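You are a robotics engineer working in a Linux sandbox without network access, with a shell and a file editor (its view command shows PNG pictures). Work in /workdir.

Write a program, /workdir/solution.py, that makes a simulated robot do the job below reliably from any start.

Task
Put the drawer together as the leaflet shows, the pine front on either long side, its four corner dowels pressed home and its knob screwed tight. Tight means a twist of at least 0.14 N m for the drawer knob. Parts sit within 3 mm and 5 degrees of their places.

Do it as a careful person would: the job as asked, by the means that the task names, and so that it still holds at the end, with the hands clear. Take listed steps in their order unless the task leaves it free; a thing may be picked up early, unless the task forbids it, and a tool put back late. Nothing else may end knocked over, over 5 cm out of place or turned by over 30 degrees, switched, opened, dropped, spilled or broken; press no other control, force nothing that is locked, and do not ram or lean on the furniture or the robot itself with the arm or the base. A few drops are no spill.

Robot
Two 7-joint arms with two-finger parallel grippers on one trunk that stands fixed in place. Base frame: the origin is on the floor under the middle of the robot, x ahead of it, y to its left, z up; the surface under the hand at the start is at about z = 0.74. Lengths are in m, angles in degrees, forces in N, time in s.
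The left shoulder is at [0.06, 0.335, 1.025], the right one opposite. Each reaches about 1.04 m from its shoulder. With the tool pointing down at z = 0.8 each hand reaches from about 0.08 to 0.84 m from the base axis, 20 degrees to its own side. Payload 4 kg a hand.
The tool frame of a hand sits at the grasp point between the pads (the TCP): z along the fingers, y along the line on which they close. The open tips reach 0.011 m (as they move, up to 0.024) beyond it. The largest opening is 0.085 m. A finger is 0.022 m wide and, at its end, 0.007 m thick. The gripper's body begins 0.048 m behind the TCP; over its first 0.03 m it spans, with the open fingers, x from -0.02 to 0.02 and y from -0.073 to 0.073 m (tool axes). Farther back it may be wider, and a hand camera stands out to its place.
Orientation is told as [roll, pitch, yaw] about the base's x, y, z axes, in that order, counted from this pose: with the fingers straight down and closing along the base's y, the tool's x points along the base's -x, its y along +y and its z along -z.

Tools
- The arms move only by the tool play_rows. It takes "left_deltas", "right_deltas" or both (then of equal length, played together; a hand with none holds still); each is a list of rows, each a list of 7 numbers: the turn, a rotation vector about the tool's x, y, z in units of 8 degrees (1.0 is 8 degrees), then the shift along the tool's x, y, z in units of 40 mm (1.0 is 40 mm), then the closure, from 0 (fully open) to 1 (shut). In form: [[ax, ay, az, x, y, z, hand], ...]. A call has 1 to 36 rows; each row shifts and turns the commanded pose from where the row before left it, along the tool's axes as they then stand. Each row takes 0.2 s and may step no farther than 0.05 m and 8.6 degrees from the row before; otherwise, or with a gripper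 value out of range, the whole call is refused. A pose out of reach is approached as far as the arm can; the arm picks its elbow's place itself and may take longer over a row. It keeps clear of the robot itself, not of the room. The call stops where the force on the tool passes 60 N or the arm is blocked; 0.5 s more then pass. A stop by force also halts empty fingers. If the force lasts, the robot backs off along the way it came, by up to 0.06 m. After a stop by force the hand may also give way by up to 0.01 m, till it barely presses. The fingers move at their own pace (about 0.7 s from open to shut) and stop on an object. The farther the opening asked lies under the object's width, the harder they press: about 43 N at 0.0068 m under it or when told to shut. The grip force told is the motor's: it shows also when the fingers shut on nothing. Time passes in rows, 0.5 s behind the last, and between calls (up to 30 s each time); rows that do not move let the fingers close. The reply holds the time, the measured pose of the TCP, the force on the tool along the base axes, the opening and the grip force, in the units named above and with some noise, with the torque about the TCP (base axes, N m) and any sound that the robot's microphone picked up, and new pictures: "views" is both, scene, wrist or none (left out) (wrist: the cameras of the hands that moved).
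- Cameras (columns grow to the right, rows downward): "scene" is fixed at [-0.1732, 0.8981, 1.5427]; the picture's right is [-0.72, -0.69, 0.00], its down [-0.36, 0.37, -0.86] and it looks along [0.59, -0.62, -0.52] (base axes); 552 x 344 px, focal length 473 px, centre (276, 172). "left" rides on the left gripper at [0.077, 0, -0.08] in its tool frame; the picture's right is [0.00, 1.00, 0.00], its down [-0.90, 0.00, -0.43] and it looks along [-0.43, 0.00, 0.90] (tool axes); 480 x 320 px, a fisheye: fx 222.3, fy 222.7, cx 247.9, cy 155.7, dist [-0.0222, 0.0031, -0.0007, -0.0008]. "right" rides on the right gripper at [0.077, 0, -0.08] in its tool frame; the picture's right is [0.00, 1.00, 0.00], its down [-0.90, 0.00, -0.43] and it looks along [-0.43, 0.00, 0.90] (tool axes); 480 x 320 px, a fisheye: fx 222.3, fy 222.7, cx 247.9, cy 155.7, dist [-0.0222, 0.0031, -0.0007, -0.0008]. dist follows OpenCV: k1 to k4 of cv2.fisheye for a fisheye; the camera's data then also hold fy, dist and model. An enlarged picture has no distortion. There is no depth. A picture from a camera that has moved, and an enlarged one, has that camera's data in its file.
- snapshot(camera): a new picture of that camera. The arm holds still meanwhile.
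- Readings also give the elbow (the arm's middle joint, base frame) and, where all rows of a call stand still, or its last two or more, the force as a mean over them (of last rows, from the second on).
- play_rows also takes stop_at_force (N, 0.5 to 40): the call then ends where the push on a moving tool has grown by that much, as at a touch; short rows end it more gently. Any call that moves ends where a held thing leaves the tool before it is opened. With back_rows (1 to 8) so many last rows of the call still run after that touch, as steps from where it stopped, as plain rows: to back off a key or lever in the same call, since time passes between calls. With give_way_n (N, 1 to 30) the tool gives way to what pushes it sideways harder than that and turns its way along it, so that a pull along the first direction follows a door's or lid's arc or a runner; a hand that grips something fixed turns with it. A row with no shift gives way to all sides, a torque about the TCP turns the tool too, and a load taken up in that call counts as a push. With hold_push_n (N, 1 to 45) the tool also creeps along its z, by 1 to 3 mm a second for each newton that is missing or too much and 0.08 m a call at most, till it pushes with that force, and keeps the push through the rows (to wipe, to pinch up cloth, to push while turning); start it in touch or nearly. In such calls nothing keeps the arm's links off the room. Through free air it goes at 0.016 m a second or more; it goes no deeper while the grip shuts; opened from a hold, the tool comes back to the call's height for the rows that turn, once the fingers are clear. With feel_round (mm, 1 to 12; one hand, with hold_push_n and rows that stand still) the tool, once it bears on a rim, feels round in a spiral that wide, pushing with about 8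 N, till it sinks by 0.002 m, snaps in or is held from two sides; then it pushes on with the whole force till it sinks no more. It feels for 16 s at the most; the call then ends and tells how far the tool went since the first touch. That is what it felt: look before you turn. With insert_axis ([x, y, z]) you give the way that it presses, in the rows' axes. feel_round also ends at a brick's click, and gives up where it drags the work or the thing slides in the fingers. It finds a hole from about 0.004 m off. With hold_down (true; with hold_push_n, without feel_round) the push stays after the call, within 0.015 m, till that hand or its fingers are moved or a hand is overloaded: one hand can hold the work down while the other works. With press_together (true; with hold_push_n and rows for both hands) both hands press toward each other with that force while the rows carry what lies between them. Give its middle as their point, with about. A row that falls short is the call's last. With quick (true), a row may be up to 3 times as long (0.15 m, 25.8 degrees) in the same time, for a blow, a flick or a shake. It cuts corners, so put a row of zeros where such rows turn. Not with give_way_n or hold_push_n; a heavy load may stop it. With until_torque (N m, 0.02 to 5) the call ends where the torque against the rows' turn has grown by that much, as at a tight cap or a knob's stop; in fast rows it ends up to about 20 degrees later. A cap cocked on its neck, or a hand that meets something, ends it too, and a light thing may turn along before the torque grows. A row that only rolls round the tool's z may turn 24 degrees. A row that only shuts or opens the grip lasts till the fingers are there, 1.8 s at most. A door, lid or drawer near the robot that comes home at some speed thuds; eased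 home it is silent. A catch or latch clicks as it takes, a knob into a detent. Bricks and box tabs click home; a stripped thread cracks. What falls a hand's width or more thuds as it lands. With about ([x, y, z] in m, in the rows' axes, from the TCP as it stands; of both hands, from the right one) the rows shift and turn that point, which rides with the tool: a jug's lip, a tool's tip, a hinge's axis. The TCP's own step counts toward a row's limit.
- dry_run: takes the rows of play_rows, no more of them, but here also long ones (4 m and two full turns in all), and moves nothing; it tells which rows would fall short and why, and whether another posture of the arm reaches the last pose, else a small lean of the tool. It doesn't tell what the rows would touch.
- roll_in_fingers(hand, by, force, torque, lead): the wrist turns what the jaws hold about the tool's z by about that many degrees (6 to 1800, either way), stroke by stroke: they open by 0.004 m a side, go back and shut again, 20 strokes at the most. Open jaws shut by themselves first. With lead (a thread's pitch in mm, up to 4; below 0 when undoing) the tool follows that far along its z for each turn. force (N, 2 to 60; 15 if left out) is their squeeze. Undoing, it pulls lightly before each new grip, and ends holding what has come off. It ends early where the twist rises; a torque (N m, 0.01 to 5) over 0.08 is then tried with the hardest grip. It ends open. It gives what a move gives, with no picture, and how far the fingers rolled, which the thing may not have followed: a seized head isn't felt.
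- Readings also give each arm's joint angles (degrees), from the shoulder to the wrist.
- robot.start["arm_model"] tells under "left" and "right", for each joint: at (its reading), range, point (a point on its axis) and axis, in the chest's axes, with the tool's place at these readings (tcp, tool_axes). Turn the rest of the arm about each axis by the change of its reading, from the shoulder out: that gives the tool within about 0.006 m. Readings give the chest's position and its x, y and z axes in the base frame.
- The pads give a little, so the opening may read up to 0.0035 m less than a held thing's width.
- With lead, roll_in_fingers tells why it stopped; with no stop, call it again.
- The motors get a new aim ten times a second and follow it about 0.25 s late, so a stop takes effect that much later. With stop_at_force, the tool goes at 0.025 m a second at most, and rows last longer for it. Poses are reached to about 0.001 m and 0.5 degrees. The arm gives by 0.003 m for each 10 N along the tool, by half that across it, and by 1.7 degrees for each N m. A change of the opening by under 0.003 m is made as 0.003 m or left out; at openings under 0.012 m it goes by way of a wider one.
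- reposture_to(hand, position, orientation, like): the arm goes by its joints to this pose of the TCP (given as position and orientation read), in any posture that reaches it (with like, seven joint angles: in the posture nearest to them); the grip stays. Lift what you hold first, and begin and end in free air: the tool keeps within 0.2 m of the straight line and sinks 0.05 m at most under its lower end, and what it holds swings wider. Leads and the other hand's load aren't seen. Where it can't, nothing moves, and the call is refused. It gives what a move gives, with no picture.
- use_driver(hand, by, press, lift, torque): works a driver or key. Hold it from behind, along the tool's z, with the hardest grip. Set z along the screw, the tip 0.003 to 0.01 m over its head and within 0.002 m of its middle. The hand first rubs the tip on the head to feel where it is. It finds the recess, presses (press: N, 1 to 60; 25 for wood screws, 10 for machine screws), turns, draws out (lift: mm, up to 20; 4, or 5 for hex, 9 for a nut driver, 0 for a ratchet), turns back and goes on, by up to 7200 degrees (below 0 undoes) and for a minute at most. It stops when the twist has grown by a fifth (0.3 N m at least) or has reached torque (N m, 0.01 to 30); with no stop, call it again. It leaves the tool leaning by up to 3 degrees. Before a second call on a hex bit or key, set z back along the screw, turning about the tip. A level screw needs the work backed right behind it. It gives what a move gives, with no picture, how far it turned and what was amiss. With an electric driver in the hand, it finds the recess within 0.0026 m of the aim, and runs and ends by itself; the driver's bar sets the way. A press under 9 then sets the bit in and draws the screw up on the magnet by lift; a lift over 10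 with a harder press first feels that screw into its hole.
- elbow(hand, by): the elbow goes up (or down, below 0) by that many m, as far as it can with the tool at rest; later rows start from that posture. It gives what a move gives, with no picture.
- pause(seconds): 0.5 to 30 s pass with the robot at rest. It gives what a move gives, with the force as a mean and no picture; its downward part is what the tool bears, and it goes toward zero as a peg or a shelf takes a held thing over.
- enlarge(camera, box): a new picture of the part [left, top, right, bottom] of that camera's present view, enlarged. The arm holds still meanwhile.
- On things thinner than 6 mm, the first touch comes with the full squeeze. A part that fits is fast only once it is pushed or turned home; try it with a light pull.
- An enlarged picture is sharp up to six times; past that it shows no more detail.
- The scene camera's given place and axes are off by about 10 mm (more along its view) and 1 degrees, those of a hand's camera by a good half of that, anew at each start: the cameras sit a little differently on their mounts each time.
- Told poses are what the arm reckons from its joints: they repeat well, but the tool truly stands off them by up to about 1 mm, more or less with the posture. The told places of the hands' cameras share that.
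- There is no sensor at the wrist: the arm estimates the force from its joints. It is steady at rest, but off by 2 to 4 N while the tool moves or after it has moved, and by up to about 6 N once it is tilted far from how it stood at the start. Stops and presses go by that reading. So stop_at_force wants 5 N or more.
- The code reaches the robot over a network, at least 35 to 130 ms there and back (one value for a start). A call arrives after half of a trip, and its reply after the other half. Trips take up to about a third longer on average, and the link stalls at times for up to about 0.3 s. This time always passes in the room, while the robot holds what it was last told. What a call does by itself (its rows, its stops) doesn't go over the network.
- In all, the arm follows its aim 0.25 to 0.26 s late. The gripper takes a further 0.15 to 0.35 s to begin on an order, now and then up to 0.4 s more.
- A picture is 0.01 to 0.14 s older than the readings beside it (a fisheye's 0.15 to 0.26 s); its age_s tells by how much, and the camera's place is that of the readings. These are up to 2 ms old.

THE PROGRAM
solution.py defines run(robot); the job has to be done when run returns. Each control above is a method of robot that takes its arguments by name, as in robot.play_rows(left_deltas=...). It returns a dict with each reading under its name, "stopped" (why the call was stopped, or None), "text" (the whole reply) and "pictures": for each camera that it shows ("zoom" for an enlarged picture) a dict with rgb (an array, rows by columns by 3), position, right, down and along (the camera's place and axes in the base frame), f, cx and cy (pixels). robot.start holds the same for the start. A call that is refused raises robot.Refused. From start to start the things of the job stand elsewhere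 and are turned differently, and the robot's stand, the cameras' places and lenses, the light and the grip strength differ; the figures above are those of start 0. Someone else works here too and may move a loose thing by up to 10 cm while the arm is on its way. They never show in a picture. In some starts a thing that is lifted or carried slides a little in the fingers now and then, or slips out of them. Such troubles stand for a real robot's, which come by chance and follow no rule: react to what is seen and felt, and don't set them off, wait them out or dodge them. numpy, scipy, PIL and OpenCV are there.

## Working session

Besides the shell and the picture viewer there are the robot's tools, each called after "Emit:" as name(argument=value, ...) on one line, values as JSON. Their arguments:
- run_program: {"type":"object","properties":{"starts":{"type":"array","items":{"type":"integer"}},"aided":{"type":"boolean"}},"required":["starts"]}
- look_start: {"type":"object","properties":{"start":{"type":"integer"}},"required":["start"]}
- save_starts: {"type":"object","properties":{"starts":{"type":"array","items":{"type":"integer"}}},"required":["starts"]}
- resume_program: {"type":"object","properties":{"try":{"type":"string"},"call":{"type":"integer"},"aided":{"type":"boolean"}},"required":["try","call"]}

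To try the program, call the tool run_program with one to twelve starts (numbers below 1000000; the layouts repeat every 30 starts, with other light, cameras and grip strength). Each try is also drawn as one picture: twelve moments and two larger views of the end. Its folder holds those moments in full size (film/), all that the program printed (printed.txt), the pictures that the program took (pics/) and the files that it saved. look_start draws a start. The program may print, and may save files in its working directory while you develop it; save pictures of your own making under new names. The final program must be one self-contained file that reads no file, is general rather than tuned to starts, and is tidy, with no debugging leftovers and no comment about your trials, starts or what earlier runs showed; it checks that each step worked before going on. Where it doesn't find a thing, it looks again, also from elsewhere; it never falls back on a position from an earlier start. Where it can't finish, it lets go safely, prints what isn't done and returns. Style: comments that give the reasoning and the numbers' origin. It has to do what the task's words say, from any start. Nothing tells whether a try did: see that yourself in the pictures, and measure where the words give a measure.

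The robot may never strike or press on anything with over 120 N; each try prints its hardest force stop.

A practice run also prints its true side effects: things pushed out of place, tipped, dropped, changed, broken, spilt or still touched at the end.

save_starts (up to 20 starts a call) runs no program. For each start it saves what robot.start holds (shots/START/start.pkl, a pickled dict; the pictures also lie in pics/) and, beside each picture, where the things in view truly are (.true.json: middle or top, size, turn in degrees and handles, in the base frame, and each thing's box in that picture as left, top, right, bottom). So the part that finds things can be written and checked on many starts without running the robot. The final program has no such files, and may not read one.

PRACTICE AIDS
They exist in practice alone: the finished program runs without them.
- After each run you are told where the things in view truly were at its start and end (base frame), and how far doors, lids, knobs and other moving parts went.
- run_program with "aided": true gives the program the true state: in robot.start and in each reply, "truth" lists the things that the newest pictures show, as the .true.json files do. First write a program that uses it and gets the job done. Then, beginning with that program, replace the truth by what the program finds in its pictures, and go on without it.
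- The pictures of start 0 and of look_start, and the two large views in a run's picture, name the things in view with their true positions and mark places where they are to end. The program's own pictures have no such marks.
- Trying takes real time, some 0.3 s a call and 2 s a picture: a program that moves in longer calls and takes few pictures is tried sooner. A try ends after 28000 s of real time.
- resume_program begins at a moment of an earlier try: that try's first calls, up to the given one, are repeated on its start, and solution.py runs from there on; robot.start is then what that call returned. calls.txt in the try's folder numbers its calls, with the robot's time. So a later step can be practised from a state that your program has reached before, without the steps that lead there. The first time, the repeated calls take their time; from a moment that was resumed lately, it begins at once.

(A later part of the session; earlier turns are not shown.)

```bash
cd /workdir && wc -l src/*.py && cat src/h_job.py
```

```text
   72 src/a_geom.py
  150 src/b_hand.py
  182 src/c_shapes.py
  183 src/d_vision.py
  265 src/e_plan.py
  205 src/f_search.py
  298 src/g_scene.py
  441 src/h_job.py
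 1796 total


# ---------------------------------------------------------------- the job

PITCH = 0.8 * MM      # of the knob's thread, from how far it advances in a turn
TIGHT = 0.22          # N m: the 0.14 asked for, and the scatter of the readings


def cheapest(choices):
    return min(choices, key=lambda choice: choice[0], default=None)


class Job(Scene):

    def prepare(self):
        self.lay_out(self.find_bottom())
        self.calibrate()
        for y in (-230, 0, 240):
            self.survey((self.board.pose @ place(55, y, 0))[:3, 3], 0.17)

    def free_spot(self, y=0):
        """On the bare table between the board and the robot."""
        return (self.board.pose @ place(-190, y, -24))[:3, 3]

    # ---- taking

    def fetch(self, part):
        """Gets the part into a hand, in a grip by which it can go in; returns that grip's Choice."""
        shape, ground = part.shape, self.ground(part)
        here = lying(part, ground)
        # Tilted by 20 degrees, a hand's camera sees both what it holds and where that goes.
        there = Station([self.seat(part, part.release) @ twin for twin in shape.twins], ground, 50 if shape is KNOB else 20)
        direct, relay = cheapest(choice for hand in self.hands for choice in rank(hand, shape, [here, there])), None
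        if isinstance(shape, Blocks) and (not direct or direct.cost > 12):
            spot = self.free_spot() + [0, 0, 0.08]
            relay = cheapest(plan for hand in self.hands for plan in handovers(hand, self.other(hand), shape, here, there, spot))
        if relay and (not direct or relay[0] + 4 < direct.cost):
            _, first, second, pose = relay
            self.pick(part, first)
            self.hand_over(part, first, second, pose)
            return second
        if direct:
            self.pick(part, direct)
            return direct
        self.turn_over(part, here)
        raise Mishap(f"the {part.name} had to be laid down for another grip")

    def turn_over(self, part, here):
        """Takes the part by any grip and lays it on the free table, as handily as that grip allows."""
        flat = [turn("x", 90), turn("x", 270)]
        attitudes = {KNOB: [[np.eye(4)], [turn("y", 70)]], TROUGH: [[np.eye(4)], flat]}.get(part.shape, [flat])
        # A hand reaches farther if it leans; a part that stands high enough can be pinched 10 degrees askew.
        tall = np.ptp(corners_of(part)[:, 2]) > 15 * MM and isinstance(part.shape, Blocks)
        askew = here._replace(poses=[part.pose @ turn("x", roll) for roll in (-10, 10)])
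        for rests, source in itertools.product(attitudes, [here, askew][:1 + tall]):
            poses = np.array([shift(*self.free_spot(y)) @ turn("z", yaw) @ rest for y in (-90, 90) for yaw in range(0, 360, 30) for rest in rests])
            poses[:, 2, 3] += 3 * MM - here.ground.gap(poses, part.shape.points)
            choice = cheapest(choice for hand in self.hands for choice in rank(hand, part.shape, [source, Station(poses, here.ground, None)], 1, 0.2))
            if choice:
                self.pick(part, choice)
                return self.set_down(choice.hand, choice.tools[1])
        raise Mishap(f"there is no room to grip the {part.name}")

    def reach_for(self, part, choice):
        hand, goal, before = choice.hand, choice.tools[0], part.middle
        back = way_in(goal)
        self.travel(hand, shift(*0.045 * back) @ goal, choice.width + 2 * choice.spares[0])
        # The part may have been moved since it was last seen.
        self.confirm(part, [self.look(hand, corners_of(part, 0.01))])
        if part.lost or norm(part.middle - before) > 3.5 * MM:
            raise Mishap(f"the {part.name} has moved")
        goal = shift(*part.middle - before) @ goal
        self.check(hand, hand.settle(shift(*0.028 * back) @ goal, 0.1 * choice.spares[0]))
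        if hand.go(goal, step=0.004, rest=1, stop_at_force=8) and norm(hand.miss(goal)[0]) > 2 * MM:
            hand.failures.append(goal)
            raise Mishap("the fingers met something")
        self.grasp(hand, part, goal @ inv(choice.grip), choice.width)

    def pick(self, part, choice):
        self.reach_for(part, choice)
        part.seated = False
        self.check(choice.hand, choice.hand.go(up(0.02) @ choice.hand.aim, step=0.01))

    def grasp(self, hand, part, pose, width):
        opening = hand.width
        hand.jaws(0)
        # The pads give by up to 3.5 mm.
        if not -3.6 * MM < hand.width - width < 3 * MM:
            hand.failures.append(hand.pose)
            hand.jaws(opening)
            raise Mishap(f"the fingers did not get the {part.name}")
        held = inv(hand.pose) @ pose
        across = carry(held, part.shape.points)[:, 1]
        self.loads[hand] = part, shift(y=-(across.min() + across.max()) / 2) @ held       # the jaws centre it

    def hand_over(self, part, first, second, pose):
        giver, taker = first.hand, second.hand
        self.travel(giver, pose @ first.grip)
        self.things()
        self.travel(taker, part.pose @ second.grip @ up(-0.14), second.width + 0.02, yielding=False)
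        try:
            for distance in (0.075, 0.045):
                self.check(taker, taker.go(part.pose @ second.grip @ up(-distance), rest=2))
                self.sight(giver, [self.look(hand, corners_of(part, 0.01)) for hand in (taker, giver)])
            goal = part.pose @ second.grip
            if clash(giver.pose, first.width + 0.016, goal, hull_at(taker.width).points, 0.0):
                raise Mishap(f"the {part.name} has shifted too far to be handed over")
            self.check(taker, taker.settle(goal @ up(-0.04), 0.7 * MM))
            self.check(taker, taker.go(goal, step=0.004, rest=1, stop_at_force=10))
            self.grasp(taker, part, part.pose, second.width)
        except Mishap:
            taker.go(taker.aim @ up(-0.12), step=0.02)
            self.park(taker)
            raise
        del self.loads[giver]
        giver.jaws(first.width + 0.016)
        self.check(giver, giver.go(giver.aim @ up(-0.12), step=0.02))
        self.park(giver)

    def sight(self, hand, views):
        """Measures anew how the part lies in the hand, where it can slide along the pads and pivot between them."""
        part, _ = self.loads[hand]
        others, frame = self.things(part), hand.pose @ up(tips(hand.width) - 0.01)
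        self.still_held(hand)
        found = []
        for doubt, starts in (([3, 1.2, 3, 0.7, 2.5, 0.7], 80), ([7, 1.5, 7, 3, 8, 1.5], 400)):
            pose = fit([part], others, views, frame, doubt, starts) @ part.pose
            found.append((evidence([part.at(pose)], others, views)[1], pose))
            if found[-1][0] > 0.65:
                break
        share, pose = max(found, key=lambda result: result[0])
        if share < 0.42:
            raise Mishap(f"the {part.name} is not in the fingers as it should be")
        part.pose, self.loads[hand] = pose, (part, inv(hand.pose) @ pose)

    @staticmethod
    def still_held(hand, stopped=None):
        if hand.width < 2 * MM or "left the tool" in (stopped or ""):
            raise Mishap(f"the part slipped out of the {hand.name} hand")

    # ---- putting in

    def watch(self, hand, part):
        """Posts the free hand so that its camera sees the part from the side: the working hand's own sees it edge on."""
        other, tool = self.other(hand), hand.aim
        ground = Ground(self.things(), self.board.pose)
        target = (part.middle + self.seat(part)[:3, 3]) / 2
        eyes = [target + distance * toward(azimuth, elevation) for distance in (0.24, 0.29) for azimuth in range(0, 360, 15) for elevation in (30, 40, 50)]
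        poses, cost = vantages(other, target, eyes, ground)
        sight = unit((poses @ CAMERA)[:, :3, 3] - target)
        cost += 8 * (1 - abs(sight @ tool[:3, 1])) ** 2 + 3 * norm(poses[:, :3, 3] - other.aim[:3, 3], axis=1)
        if part.shape is KNOB:      # the drawer would hide it
            cost += 20 * np.maximum(0.2 - sight @ self.seat(part)[:3, 2], 0)
        lowered = shift(*self.seat(part)[:3, 3] - part.middle) @ tool
        for pose in poses[np.argsort(cost)[:200]]:
            if not (any(clash(working, OPENING, pose, hull_at(OPENING).points, 0.04) for working in (tool, lowered, up(0.06) @ tool))
                    or self.course(other, pose, ground, OPENING)[1]):
                return self.travel(other, pose, OPENING, yielding=False, ground=ground)
        hand.failures.append(lowered)
        raise Mishap("there is no place to watch from")

    def close_ups(self, part):
        """Pictures of the part and its seat by both cameras, corrected by what they show of the drawer."""
        points = np.r_[corners_of(part, 0.012), corners_of(part.at(self.seat(part)), 0.012)]
        return self.register([self.look(hand, points) for hand in self.hands], [thing for thing in self.drawer() if thing is not part], 1.2)

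    def put_in(self, part, choice):
        """Brings the held part over its seat, lines it up by sight and lowers it by touch."""
        hand, axis = choice.hand, self.seat(part)[:3, 2]
        twin = inv(self.seat(part, part.release)) @ choice.tools[-1] @ inv(choice.grip)

        def tool(height):
            return self.seat(part, height) @ twin @ inv(self.loads[hand][1])

        def left_to_go():
            return (hand.pose @ self.loads[hand][1] - self.seat(part, part.release))[:3, 3] @ axis

        # A part may have slid by 6 mm and pivoted by 4 degrees, which is 14 mm at its end.
        self.travel(hand, tool(part.entry + 0.016))
        self.watch(hand, part)
        views = self.close_ups(part)
        self.sight(hand, views)
        if wrong_way_round(part, self.things(part), views):
            raise Mishap(f"the {part.name} is held the wrong way round")
        for _ in range(4):
            for _ in range(4):
                self.check(hand, hand.settle(tool(part.entry + 0.005), 0.7 * MM))
                held = self.loads[hand][1]
                self.sight(hand, self.close_ups(part))
                if np.ptp([carry(pose, part.shape.points[::7]) for pose in (held, self.loads[hand][1])], axis=0).max() < 2 * MM:
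                    break
            self.check(hand, hand.settle(tool(part.entry + 0.002), 0.35 * MM))
            for feel in (False, True):
                if feel:
                    self.feel_round(hand, part)
                depth = max(left_to_go(), 0) + 1.5 * MM
                self.still_held(hand, hand.go(shift(*-depth * axis) @ hand.aim, step=0.002, rest=1, stop_at_force=8))
                if left_to_go() > 1.2 * MM:     # it may be home all the same, if it has slid in the fingers
                    self.sight(hand, self.close_ups(part))
                if left_to_go() < 1.5 * MM:
                    return
            self.check(hand, hand.go(shift(*(part.entry - part.release + 0.005 - left_to_go()) * axis) @ hand.aim, step=0.01))
        hand.failures.append(choice.tools[-1])
        raise Mishap(f"the {part.name} does not go in")

    def feel_round(self, hand, part):
        """The part bears on a rim; it is moved round, lightly pressed, so that it slips in."""
        frame = self.seat(part)[:3, :3]
        if part.shape is KNOB:      # a small circle that ends where it began, since the stud would take the drawer along
            ring = np.r_[[[0, 0, -2]], circle(0.8, -2, 8), circle(1.4, -2.5, 10), [[0, 0, -2]]] * MM
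            self.still_held(hand, hand.go(*[shift(*frame @ offset) @ hand.aim for offset in ring]))
        else:
            self.still_held(hand, hand.go(hand.aim, rest=1, hold_push_n=14, feel_round=3, insert_axis=(-frame[:, 2] @ hand.aim[:3, :3]).tolist()))
            hand.aim = hand.pose

    def let_go(self, hand, width):
        self.things()
        del self.loads[hand]
        hand.jaws(width)
        self.check(hand, hand.go(shift(*0.035 * way_in(hand.aim)) @ hand.aim, step=0.012, rest=2))

    def entered(self, part):
        """Whether the part is on its way into its seat, so that pushing (or turning) alone can bring it home."""
        height = self.height(part)
        return -2.5 * MM < height < part.entry - 2 * MM and self.off_seat(part, part.pose, height) < (3 * MM if isinstance(part.shape, Turned) else 3 * MM + height)

    def inspect(self, part):
        """Measures a part that has been let go over its seat; returns by how much it stands proud."""
        part.pose = self.seat(part, part.release / 2)
        views, others = self.close_ups(part), self.things(part)
        poses = [fit([part.at(pose)], others, views, pose, [1, 0.7, 3, 1, 1.5, 0.5], 40) @ pose
                 for pose in (self.seat(part, height) for height in np.arange(0, part.release + 0.009, 0.008))]
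        share, part.pose = max(((evidence([part.at(pose)], others, views)[1], pose) for pose in poses), key=lambda result: result[0])
        if share < 0.42 or not self.entered(part):
            part.lost = True
            raise Mishap(f"the {part.name} is not in its place")
        return carry(inv(self.seat(part)) @ part.pose, part.shape.bounds * [1, 0, 0])[:, 2].max()

    def presser(self, point):
        """The hand that presses best on `point`, and the pose in which its shut fingertips stand upright there."""
        goals = [(hand, aiming(point + [0, 0, tips(0)], heading(point - hand.shoulder))) for hand in self.hands]
        return cheapest((strain(hand, up(0.02) @ goal) + hand.shunned(goal) + 6 * norm(hand.aim[:3, 3] - point), hand, goal) for hand, goal in goals)[1:]

    def press(self, hand, goal, force):
        """Pushes straight down at `goal`, in steps, until the force is reached or something snaps."""
        self.travel(hand, up(0.008) @ goal, 0.0)
        unloaded, hand.heard = hand.force[2], ""
        hand.go(up(-0.025) @ goal, step=0.002, stop_at_force=8)
        for _ in range(25):
            missing, off = force - (hand.force[2] - unloaded), hand.miss(goal)[0] * [1, 1, 0]
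            if missing < 1.5 or "snap" in hand.heard or norm(off) > 7 * MM:
                break
            # The arm gives by 0.3 to 0.8 mm a newton, and as it gives the fingertips creep outward, which is taken back.
            if hand.go(shift(*-off) @ up(-np.clip(0.35 * MM * missing, MM, 6 * MM)) @ hand.aim, step=0.003, rest=1):
                break
        hand.go(up(0.025) @ goal, step=0.01, rest=2)

    def push_home(self, part):
        """Presses on the part until it is home: a dowel snaps in, the others are a loose fit."""
        for _ in range(3):
            proud = self.inspect(part)
            if proud < (0.5 if part.shape is DOWEL else 1.3) * MM and (part.shape is not DOWEL or part.pressed):
                return
            top = carry(part.pose, part.shape.points)
            top = top[top[:, 2] > top[:, 2].max() - 0.5 * MM].mean(0)
            hand, goal = self.presser(top + 0.25 * (part.middle - top) * [1, 1, 0])
            # Push fits take up to 45 N, the reading may be 6 N off, and the robot stops at 60 N.
            self.press(hand, goal, 56 if part.shape is DOWEL else 18)
            part.pressed = True
            if "snap" in hand.heard:
                return
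            hand.go(hand.aim, width=0.04)
            self.watch(hand, part)
        if self.inspect(part) > (0.5 if part.shape is DOWEL else 2) * MM:
            part.jammed = part.shape is not DOWEL
            raise Mishap(f"the {part.name} is not home")

    def screw(self, hand, part):
        """Turns the knob by swinging the hand round the stud: 48 mm over the table, the hand cannot lie along it."""
        self.things()
        start, axis, ground, gap = hand.aim, -self.seat(part)[:3, 2], self.ground(part), max(0.0, self.height(part))
        del self.loads[hand]
        self.park(self.other(hand))

        def swung(angle, advance):
            return shift(*advance * axis) @ about(carry(start, RIM_IN_HAND), spin(axis * angle)) @ start

        def limit(sign):
            poses = np.array([swung(sign * angle, gap) for angle in range(4, 45, 4)])
            return sign * 4 * np.cumprod((strain(hand, poses) < 7) & (ground.gap(poses, hull_at(0.035).points) > 0)).sum()

        def sweep(a, b, width):
            """Sets the jaws and swings. The hand keeps a little ahead of the thread, and more so till that has caught."""
            advance = min(turned / 360 * PITCH, gap) + (1.0 if turned < 100 else 0.4) * MM
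            self.check(hand, hand.go(hand.aim, *[swung(angle, advance) for angle in np.linspace(a, b, abs(b - a) // 8 + 2)[1:]], width=width * MM))
            log("   sweep", turned, width, hand.force, hand.readings[hand.name + "_grasp_force"])
            if width < 26 and hand.readings[hand.name + "_grasp_force"] < 4:
                raise Mishap("the knob is not between the fingers")

        low, high, turned, twists = limit(-1), limit(1), 0, [0, 0, 0]
        if high - low < 30:
            hand.failures.append(start)
            raise Mishap("there is no room to turn the knob")
        sweep(0, high, 23.5)
        sweep(high, 0, 33)
        # A swing off the stud's axis would drag the drawer about, so the hand centres itself on the freed knob.
        self.confirm(part, [self.look(hand, corners_of(part, 0.012))])
        if part.lost:
            raise Mishap("the knob has come off")
        log("range", low, high, gap, (carry(part.pose, RIM) - carry(start, RIM_IN_HAND)) * 1e3, (carry(part.pose, RIM) - carry(hand.pose, RIM_IN_HAND)) * 1e3)
        start = shift(*carry(part.pose, RIM) - carry(start, RIM_IN_HAND)) @ start
        sweep(0, low, 33)
        while turned < gap / PITCH * 360:
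            sweep(low, high, 23.5)
            sweep(high, low, 33)
            turned += high - low
        # The pads slip at 0.01 N m for each newton of squeeze, which spares the thread: 20 mm makes some 35 N.
        while np.mean(twists[-3:]) < TIGHT and len(twists) < 18:
            sweep(low, high, 20 if len(twists) < 12 else 0)
            # The reading jumps by 0.15 N m with each move, so the twist is what goes when the fingers open.
            moment, force = hand.moment, hand.force
            hand.jaws(0.033)
            twists.append((hand.moment - moment + np.cross(hand.pose[:3, 3] - carry(hand.pose, RIM_IN_HAND), hand.force - force)) @ axis)
            log("twist", round(twists[-1], 2), hand.force - force)
            sweep(high, low, 33)
        sweep(low, 0, 33)
        self.check(hand, hand.go(shift(*-0.02 * axis) @ hand.aim, step=0.012, rest=2))
        self.watch(hand, part)
        proud = self.inspect(part)
        if proud > 1.5 * MM or np.mean(twists[-3:]) < TIGHT:
            part.jammed = proud > max(gap - 0.7 * MM, 3.5 * MM)       # the thread has not caught
            raise Mishap("the knob is not tight")

    # ---- the whole

    def install(self, part):
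        if part.jammed or not self.entered(part):
            part.jammed = False
            choice = self.fetch(part)
            hand = choice.hand
            self.put_in(part, choice)
            if part.shape is not KNOB:
                self.let_go(hand, choice.width + 2 * choice.spares[-1])
        elif part.shape is KNOB:
            choice = cheapest(choice for hand in self.hands for choice in rank(hand, KNOB, [lying(part, self.ground(part), 45)]))
            if not choice:
                raise Mishap("there is no room to grip the knob")
            hand = choice.hand
            self.reach_for(part, choice)
        else:
            hand, goal = self.presser(part.middle + [0, 0, 0.05])
            self.travel(hand, goal, 0.04)
            self.watch(hand, part)
        if part.shape is KNOB:
            self.screw(hand, part)
        else:
            self.push_home(part)
        part.pose, part.seated = self.seat(part), True

    def set_down(self, hand, goal):
        """Lowers what the hand holds at `goal` until it touches, and lets go."""
        self.travel(hand, up(0.012) @ goal)
        room = self.ground().gap(hand.aim, hull_at(hand.width + 0.012).points)[0]
        hand.go(up(-min(0.018, room - MM)) @ hand.aim, step=0.003, stop_at_force=6)
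        part = self.loads[hand][0]
        self.let_go(hand, hand.width + 0.012)
        part.lost = True

    def put_aside(self, hand):
        """Sets what the hand holds on the free table, at the attitude that it has."""
        self.things()
        part, held = self.loads[hand]
        poses = np.array([shift(*self.free_spot(y)) @ turn("z", yaw) @ shift(*-part.middle) @ hand.aim for y in (-120, 0, 120) for yaw in range(0, 360, 20)])
        poses[:, 2, 3] += 3 * MM - self.ground().gap(poses, np.r_[carry(held, part.shape.points), hull_at(hand.width + 0.012).points])
        self.set_down(hand, poses[(strain(hand, poses) + 20 * poses[:, 2, 3] + hand.shunned(poses)).argmin()])

    def free_hands(self):
        """Whatever a hand still holds is put aside, or else let go where it is; then the hands rise."""
        self.things()
        for hand in self.hands:
            hand.aim = hand.pose
            if hand in self.loads and hand.width > 2 * MM:
                try:
                    part = self.loads[hand][0]
                    if part.shape is not KNOB or not self.entered(part):
                        self.check(hand, hand.go(shift(*0.02 * self.seat(part)[:3, 2]) @ hand.aim, step=0.01))
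                        self.put_aside(hand)
                except Mishap:
                    if hand.width > 2 * MM:
                        hand.go(up(-0.08) @ hand.aim, step=0.005, stop_at_force=6)
                    self.things()
            if hand in self.loads:
                self.loads.pop(hand)[0].lost = True
                if hand.width > 2 * MM:
                    hand.jaws(hand.width + 0.01)
            if hand.aim[2, 3] < self.bottom.middle[2] + 0.12:
                hand.withdraw(0.06)

    def recover(self, part):
        """Finds out where things lie now: round where the part was, then farther and farther away."""
        self.free_hands()
        self.survey(np.r_[part.middle[:2], self.bottom.middle[2]], 0.11 if isinstance(part.shape, Turned) else 0.15)
        regions = [(self.board.pose @ place(x, y, 0))[:3, 3] for x in (-170, 70) for y in range(-440, 441, 220)]
        for centre in sorted(regions, key=lambda centre: norm(centre - part.middle)):
            if any(other.lost for other in self.parts):
                self.survey(centre, 0.17)

    def assemble(self):
        attempts = dict.fromkeys(self.parts, 0)
        while not all(part.seated for part in self.parts):
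            part = next(part for part in self.parts if not part.seated)
            attempts[part] += 1
            if attempts[part] > 10:
                return
            try:
                if part.lost:
                    raise Mishap(f"the {part.name} has not been found")
                self.install(part)
                if all(other.seated for other in self.parts):
                    self.survey(self.bottom.middle, 0.14)
            except Mishap as mishap:
                print(f"Trying again: {mishap}.")
                try:
                    self.recover(part)
                    attempts[part] += 3 * part.lost
                except Mishap as further:
                    print(f"While looking again: {further}.")


def run(robot):
    job = Job(robot)
    try:
        job.prepare()
        job.assemble()
        job.free_hands()
        for hand in job.hands:
            job.park(hand)
    except Mishap as mishap:
        print(f"Stopped: {mishap}.")
    missing = [part.name for part in job.parts if not part.seated]
    print("Not done: " + ", ".join(missing) + "." if missing else "The drawer is assembled.")
```

```bash
cd /workdir && cat src/a_geom.py src/b_hand.py && cat dev/dbg.py dev/p3.py dev/ed.py mk.sh
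```

```text
import itertools
from collections import namedtuple
from copy import copy
from functools import cached_property, lru_cache

import cv2
import numpy as np
from numpy.linalg import inv, norm
from scipy.ndimage import gaussian_filter1d
from scipy.optimize import least_squares
from scipy.spatial.transform import Rotation

MM = 0.001


# ---------------------------------------------------------------- poses (4 x 4 matrices, metres)

def shift(x=0.0, y=0.0, z=0.0):
    pose = np.eye(4)
    pose[:3, 3] = x, y, z
    return pose


def spin(vector):
    """The turn by a rotation vector in degrees."""
    pose = np.eye(4)
    pose[:3, :3] = Rotation.from_rotvec(np.radians(vector)).as_matrix()
    return pose


def turn(axis, degrees):
    return spin(np.eye(3)["xyz".index(axis)] * degrees)


def spin_of(pose):
    return np.degrees(Rotation.from_matrix(pose[:3, :3]).as_rotvec())


def up(height):
    return shift(z=height)


def carry(pose, points):
    return np.asarray(points, float) @ pose[:3, :3].T + pose[:3, 3]


def about(point, pose):
    """The motion `pose`, done about `point` instead of the origin."""
    return shift(*point) @ pose @ shift(*-np.asarray(point))


def unit(vectors):
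    return vectors / (norm(vectors, axis=-1, keepdims=True) + 1e-12)


def swing(a, b):
    """Rotation vector (degrees) of the shortest turn from direction a to direction b."""
    axis = np.cross(a, b)
    return axis / (norm(axis) + 1e-12) * np.degrees(np.arctan2(norm(axis), np.dot(a, b)))


def heading(vector):
    return np.degrees(np.arctan2(vector[1], vector[0]))


def wrap(degrees, period=360):
    return (degrees + period / 2) % period - period / 2


def aiming(point, bearing, tilt=0.0):
    """Tool at `point`, fingers down, its camera toward `bearing`; `tilt` raises the camera."""
    return shift(*point) @ turn("z", bearing) @ turn("x", 180) @ turn("y", tilt)


# ---------------------------------------------------------------- the arms

OPENING = 0.085     # largest opening of the jaws
UPPER_ARM, FOREARM, WRIST = 0.421, 0.314, 0.31     # shoulder - elbow - wrist - TCP, from the arm model
CAMERA = shift(0.077, 0, -0.08) @ turn("y", -25.5) @ turn("z", 90)      # its axes: right, down, along
SHORT_OF = "out of reach"       # a reply's words for a row that fell short, which ends the call
JOINT_ENDS = np.array([175, 126, 175, 145, 175, 117, 175])


class Hand:
    """One arm. `aim` mirrors the pose that the robot was last told, since rows are relative."""

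    def __init__(self, robot, readings, name):
        self.robot, self.readings, self.name = robot, readings, name
        self.side = 1 if name == "left" else -1
        self.shoulder = np.array([0.06, 0.335 * self.side, 1.025])
        self.mount = np.eye(4)      # the camera's true place on the hand, from its nominal one
        self.bias = np.zeros(3)     # what makes the two arms' reckonings agree
        self.failures = []          # tool poses that did not work
        self.aim = self.pose
        self.closure = 0.0
        self.heard = ""

    def call(self, control, **arguments):
        reply = getattr(self.robot, control)(**arguments)
        self.readings.update(reply)
        self.heard += " ".join(line for line in reply["text"].splitlines() if "heard" in line)
        return reply

    @property
    def pose(self):
        angles = Rotation.from_euler("xyz", self.readings[self.name + "_orientation"], degrees=True)
        return shift(*self.bias + self.readings[self.name + "_position"]) @ spin(np.degrees(angles.as_rotvec())) @ turn("y", 180)

    @property
    def width(self):
        return self.readings[self.name + "_width"]

    @property
    def force(self):
        return np.array(self.readings[self.name + "_wrist_force"])

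    @property
    def moment(self):
        return np.array(self.readings[self.name + "_moment"])

    @property
    def joints(self):
        return np.array(self.readings[self.name + "_joint angles"])

    def limbs(self, poses):
        """The elbow and the wrist for tool poses, with the elbow as high as it goes."""
        wrist = poses[..., :3, 3] - WRIST * poses[..., :3, 2]
        arm, length = unit(wrist - self.shoulder), norm(wrist - self.shoulder, axis=-1, keepdims=True)
        along = (UPPER_ARM ** 2 - FOREARM ** 2 + length ** 2) / (2 * length)
        lift = unit(np.array([0, 0, 1]) - arm * arm[..., 2:]) * np.sqrt(np.maximum(UPPER_ARM ** 2 - along ** 2, 0))
        return self.shoulder + arm * along + lift, wrist

    def raise_elbow(self):
        """The arm lets its elbow drift sideways; the plans count on its being up."""
        if self.limbs(self.aim)[0][2] - self.readings[self.name + "_elbow"][2] > 0.035:
            self.call("elbow", hand=self.name, by=0.4)
            self.aim = self.pose

    def miss(self, goal):
        """How far the tool stands from `goal`: shift (m) and turn (degrees), base axes."""
        pose = self.pose
        return pose[:3, 3] - goal[:3, 3], spin_of(pose @ inv(goal))

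    def shunned(self, poses):
        """A cost for poses like those that failed, so that the next attempt is a different one."""
        return sum(3 * np.exp(-(((poses - failure) * [4, 4, 4, 60]) ** 2).sum((-1, -2))) for failure in self.failures)

    def rows(self, goals, step, degrees):
        """Rows through `goals`, and the aim after each. The robot rounds a row to 0.1 mm, so
        the same is done here and the remainder goes into the next row."""
        rows, aims = [], [self.aim]
        for start, goal in zip([self.aim, *goals], goals):
            way, twist = goal[:3, 3] - start[:3, 3], spin_of(inv(start) @ goal)
            count = int(max(1, np.ceil(max(norm(way) / step, norm(twist) / degrees) - 0.02)))
            for part in np.arange(1, count + 1) / count:
                delta = inv(aims[-1]) @ shift(*way * part) @ start @ spin(twist * part)
                move, rotate = np.round(delta[:3, 3], 4), np.round(spin_of(delta), 2)
                rows.append([*map(float, rotate / 8), *map(float, move / 0.04), self.closure])
                aims.append(aims[-1] @ shift(*move) @ spin(rotate))
        return rows, aims

    def go(self, *goals, step=0.04, degrees=8, rest=0, width=None, **options):
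        """Moves through `goals`, then stands for `rest` rows. Returns why it was stopped, or None."""
        if width is not None:
            self.closure = float(np.clip(1 - width / OPENING, 0, 1))
        rows, aims = self.rows([*goals, *[goals[-1]] * rest], step, degrees)
        for first in range(0, len(rows), 36):
            reply = self.call("play_rows", **{self.name + "_deltas": rows[first:first + 36]}, **options)
            stopped = reply["stopped"] or next((line for line in reply["text"].splitlines() if SHORT_OF in line), None)
            if stopped:
                self.aim = self.pose
                return stopped
        self.aim = aims[-1]
        return None

    def jaws(self, width):
        return self.go(self.aim, width=width)

    def settle(self, goal, within=0.4 * MM, tries=3):
        """Goes to `goal` in free air and works off what joint friction leaves (up to 1 mm)."""
        stopped = self.go(goal, rest=2)
        for _ in range(tries):
            off, twisted = self.miss(goal)
            if stopped or (abs(off).max() < within and abs(twisted).max() < 0.25):
                break
            self.aim = self.aim @ inv(goal) @ self.pose
            stopped = self.go(goal, rest=2)
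        return stopped

    def withdraw(self, height):
        """Goes straight up out of a contact, and takes the aim from where the tool then rests."""
        stopped = self.go(up(height) @ self.aim, step=0.02, rest=2)
        self.aim = self.pose
        return stopped

    def reposture(self, goal):
        """Goes to `goal` by the joints, into the posture with the elbow up and the wrist not flipped."""
        angles = Rotation.from_matrix((goal @ turn("y", 180))[:3, :3]).as_euler("xyz", degrees=True)
        outward = heading(goal[:3, 3] - self.shoulder)
        like = [-self.side * outward, 20, 0, 95, 0, 65, -self.side * (self.split(goal)[6] - outward)]
        self.call("reposture_to", hand=self.name, position=(goal[:3, 3] - self.bias).tolist(), orientation=angles.tolist(), like=like)
        self.aim = self.pose

    def split(self, pose, twist=0.0):
        """A pose as (place, lean from straight down, bearing of the camera). The last joint is at its
        middle when the camera faces away from the shoulder, so the bearing is unwrapped `twist` from there."""
        lean = swing([0, 0, -1], pose[:3, 2])
        neutral = heading(pose[:3, 3] - self.shoulder) + twist
        bearing = neutral + wrap(heading((spin(-lean) @ pose)[:3, 0]) - neutral)
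        return np.r_[pose[:3, 3], lean, bearing]

    def route(self, start, goal):
        """Poses from `start` to `goal` that turn the wrist the way round that its last joint allows."""
        a, b = self.split(start, np.clip(-self.side * self.joints[6], -25, 25)), self.split(goal)
        count = int(np.ceil(max(norm(b[:3] - a[:3]) / 0.04, (norm(b[3:6] - a[3:6]) + abs(b[6] - a[6])) / 8, 1)))
        steps = [a + (b - a) * part for part in np.arange(1, count + 1) / count]
        return [shift(*s[:3]) @ spin(s[3:6]) @ aiming([0, 0, 0], s[6]) for s in steps]

    def travel(self, goal, height=0.0, **options):
        """Rises to `height`, crosses over and comes down on `goal`."""
        start, end = (up(max(0.0, height - pose[2, 3])) @ pose for pose in (self.aim, goal))
        return self.go(start, *self.route(start, end), goal, **options)

import pickle,os,time,sys,traceback
np.set_printoptions(precision=1,suppress=True,linewidth=220)
LOG=open('log.txt','w'); T0=time.time(); ST=dict(n=0,clock=0,pic=0,truth=[],job=None,dumps=0)
def log(*a):
    print(f"[{ST['n']} {ST['clock']:.0f}s {time.time()-T0:.0f}r]",*a,file=LOG,flush=True)
_call=Hand.call
def call(self,control,**kw):
    j0,p0=self.joints,self.pose; r=_call(self,control,**kw); ST['n']+=1; ST['clock']=r.get('clock',ST['clock'])
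    if r.get('truth'): ST['truth']=r['truth']
    if r.get('stopped'): log('   stop',self.name,r['stopped'][:75+99*('blocked' in r['stopped'])],'F',self.force,'w',round(self.width*1e3,1))
    for l in r['text'].splitlines():
        if 'heard' in l or 'since the first' in l or 'out of reach' in l: log('   ',l.replace('out of reach, approached as far as the arm can','SHORT')[:150],*([self.joints.round()] if 'reach' in l else []))
    if control in('elbow','reposture_to'): log('   ',control,self.name,j0.round(),self.joints.round(),dp(self.pose,p0))
    if ST.get('forces') and control=='play_rows': ST['forces'].append(f'{(self.aim[2,3]-self.pose[2,3])*1e3:.0f}/{self.pose[2,3]*1e3:.1f}:{self.force[0]:.0f},{self.force[1]:.0f},{self.force[2]:.0f}')
    return r
Hand.call=call
def dump(name,**kw):
    pickle.dump(kw,open(name+'.pkl','wb'))
def flat(v):
    return dict(picture=v.picture,camera=v.camera,tool=v.tool,name=v.name,hands=[(h.pose,h.shape.width) for h in v.hands],truth=[])
def dp(a,b):
    return np.r_[(a[:3,3]-b[:3,3])*1e3,spin_of(a@inv(b))]
def desc(P):
    return f"{P[:3,3]*1e3} x{np.round(P[:3,0]*100).astype(int)} z{np.round(P[:3,2]*100).astype(int)}"
def tdesc(h,P):
    s=h.split(P); return f"{h.name} {s[:3]*1e3} lean{s[3:5]} b{s[5+1]:.0f}"
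def state(J): return [(t.name,t.pose,getattr(t,'lost',0),getattr(t,'seated',0)) for t in [J.board,J.racks,J.bottom]+J.parts]
def keep(J,tag,views):
    ST['dumps']+=1; n=f"d{ST['dumps']:03d}_{tag}"; dump(n,views=[flat(v) for v in views],state=state(J),hands=[(h.mount,h.bias,h.closure,h.aim) for h in J.hands],loads={h.name:(p.name,H) for h,(p,H) in J.loads.items()}); return n
def wrapm(cls,name,before=None,after=None):
    f=getattr(cls,name)
    def g(self,*a,**k):
        c=before(self,*a,**k) if before else None
        try: r=f(self,*a,**k)
        except Mishap:
            if after: after(self,c,None,*a,**k)
            raise
        if after: after(self,c,r,*a,**k)
        return r
    setattr(cls,name,g)
_ev=evidence
def evidence(t,o,v):
    r=_ev(t,o,v); ST['ev']=np.round([r[0],r[1]*100]); return r
wrapm(Job,'install',lambda J,p:log('INSTALL',p.name,desc(p.pose)))
wrapm(Job,'recover',lambda J,p:log('RECOVER',p.name,repr(sys.exc_info()[1])))
wrapm(Job,'reach_for',lambda J,p,c:log(' pick',f'cost {c.cost:.1f} w{c.width*1e3:.0f}',np.array(c.spares)*1e3,'grip',desc(c.grip),'|',*[tdesc(c.hand,t) for t in c.tools]))
wrapm(Job,'hand_over',lambda J,p,a,b,P:log(' handover',f'cost {b.cost:.1f}','grip',desc(b.grip),'|',tdesc(a.hand,P@a.grip),tdesc(b.hand,P@b.grip),'|',tdesc(b.hand,b.tools[0])))
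wrapm(Job,'grasp',None,lambda J,c,r,h,*a:log('  grasp',round(h.width*1e3,1),h.force))
wrapm(Job,'watch',None,lambda J,c,r,h,p:log('  watch',tdesc(J.other(h),J.other(h).aim)))
wrapm(Job,'sight',lambda J,h,*a:J.loads[h][1],lambda J,c,r,h,v,*a:log('  sight',dp(inv(h.pose)@J.loads[h][0].pose,c),ST['ev'],'rel seat',dp(J.loads[h][0].pose,J.seat(J.loads[h][0]))[:3],keep(J,'sight',v)))
wrapm(Job,'let_go',lambda J,h,w:log('  let go',dp(h.pose@J.loads[h][1],J.seat(J.loads[h][0]))[:3],h.force))
def cu(J,c,r,p): ST['cu']=r
wrapm(Job,'close_ups',None,cu)
wrapm(Job,'inspect',None,lambda J,c,r,p:log('  inspect',r and round(r*1e3,1),dp(p.pose,J.seat(p)),np.round(_ev([p],J.things(p),ST['cu']),2).tolist(),keep(J,'inspect',ST['cu'])))
wrapm(Job,'press',lambda *a:ST.update(forces=['']),lambda J,c,r,h,*a:log('  pressed',h.heard,*ST.pop('forces'),h.joints.round()))
wrapm(Job,'calibrate',None,lambda J,c,r:log('cal',desc(J.bottom.pose),heading(J.bottom.pose[:3,0]),J.hands[0].bias*1e3))
wrapm(Job,'unwind',lambda J,h,g:log('  UNWIND',tdesc(h,g),dp(h.pose,g),h.joints.round(),round(strain(h,g),1)))
def cf(J,c,r,p,v):
    if p.lost or len(v)==1 or abs(dp(p.pose,c)).max()>1.2 or ST['ev'][1]<68: log('  confirm',p.name,'LOST'*p.lost,dp(p.pose,c),ST['ev'],keep(J,'confirm',v) if p.lost and len(v)==1 else '')
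wrapm(Job,'confirm',lambda J,p,v:p.pose,cf)
def sk(J,P,v): return keep(J,'seek',v) if P else None
wrapm(Job,'seek',sk,lambda J,c,r,P,v:[log('  seek',p.name,'NOT FOUND' if p.lost else (desc(p.pose),np.round(_ev([p],J.things(p),v),2).tolist()),c) for p in P])
wrapm(Job,'survey',lambda J,c,*a:log(' survey',c*1e3))
def rg(J,c,r,v,*a):
    d=np.array([dp(b.camera,a.camera) for a,b in zip(v,r)])
    if abs(d[:,:3]).max()>2 or abs(d[:,3:]).max()>.4: log('  register',*d)
wrapm(Job,'register',None,rg)
_ww=wrong_way_round
def wrong_way_round(p,o,v):
    if isinstance(p.shape,Blocks): log('  flips',np.array([e*(s-.5) for e,s in (_ev([p.at(p.pose@f)],o,v) for f in FLIPS)]))
    return _ww(p,o,v)
wrapm(Job,'set_down',lambda J,h,g:log(' set down',tdesc(h,g)))
_run=run
def run(robot):
    try: _run(robot)
    except Exception: log(traceback.format_exc()); print(traceback.format_exc()[-600:])
    log('END')

def resume(robot,run_,tag,done):
    """a Job with the calibration and state stored by an earlier try"""
    robot.start['pictures']={n:robot.snapshot(camera=n)['pictures'][n] for n in('left','right')}
    J=Job(robot); d=pickle.load(open(glob.glob(f'/workdir/runs/{run_}/{tag}*.pkl')[0],'rb'))
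    for t,(n,p,l,s) in zip([J.board,J.racks,J.bottom]+J.parts,d['state']): t.pose=p; t.lost=l; t.seated=s
    for h,(m,b,c,a) in zip(J.hands,d.get('hands',[])): h.mount,h.bias,h.closure,h.aim=m,b,c,a
    for n,(p,H) in d.get('loads',{}).items(): J.loads[J.hands[n=='right']]=([q for q in J.parts if q.name==p][0],H)
    return J,d
import glob
EXPERIMENT=None
def run(robot):
    try:
        J,d=resume(robot,'032_start1','d056',0)
        t=J.parts[-2]; t.pose,t.seated=J.seat(t),True
        h=J.hands[1]; pt=J.seat(J.parts[5])[:3,3]+[0,0,.0215]; goal=aiming(pt,heading(pt-h.shoulder),0)@up(-tips(0))
        J.travel(h,up(.008)@goal,0.0)
        for mode in ('small','hold','big'):
            h.go(up(-.025)@goal,step=.002,stop_at_force=8); o=[]
            def note(s): o.append(f"{(h.aim[2,3]-h.pose[2,3])*1e3:.0f}:{h.force[2]:.0f}{'!' if s else ''}[{norm(h.miss(goal)[0][:2])*1e3:.0f}]")
            def step(d,**k):
                s=h.go(shift(*-h.miss(goal)[0]*[1,1,0])@up(-d*MM)@h.aim,**k); note(s); return s
            for _ in range(4): step(8,step=.004,rest=1)
            if mode=='small':
                for _ in range(12):
                    if step(2) or h.force[2]>55: break
            if mode=='hold':
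                for _ in range(2): note(h.go(h.aim,rest=8,hold_push_n=45))
                step(2); step(2); step(2)
            if mode=='big': step(5); step(12)
            log(mode,*o); h.go(up(.008)@goal,step=.01,rest=2); h.aim=h.pose; h.settle(up(.008)@goal)
    except Exception: log(traceback.format_exc()); print(traceback.format_exc()[-600:])
def sub(f,a,b,n=1):
    s=open(f).read(); assert s.count(a)==n,(f,a,s.count(a)); open(f,'w').write(s.replace(a,b))
def cut(f,a,b,new):
    s=open(f).read(); i=s.index(a); j=s.index(b,i) if b else len(s); open(f,'w').write(s[:i]+new+s[j:])
A,B,C,D,E,F,G,H=['/workdir/src/'+n+'.py' for n in'a_geom b_hand c_shapes d_vision e_plan f_search g_scene h_job'.split()]
#!/bin/bash
cd /workdir; cat src/*.py "$@" > solution.py; python3 -c "exec(open('solution.py').read().replace(\"open('log.txt','w')\",'None'))"
```

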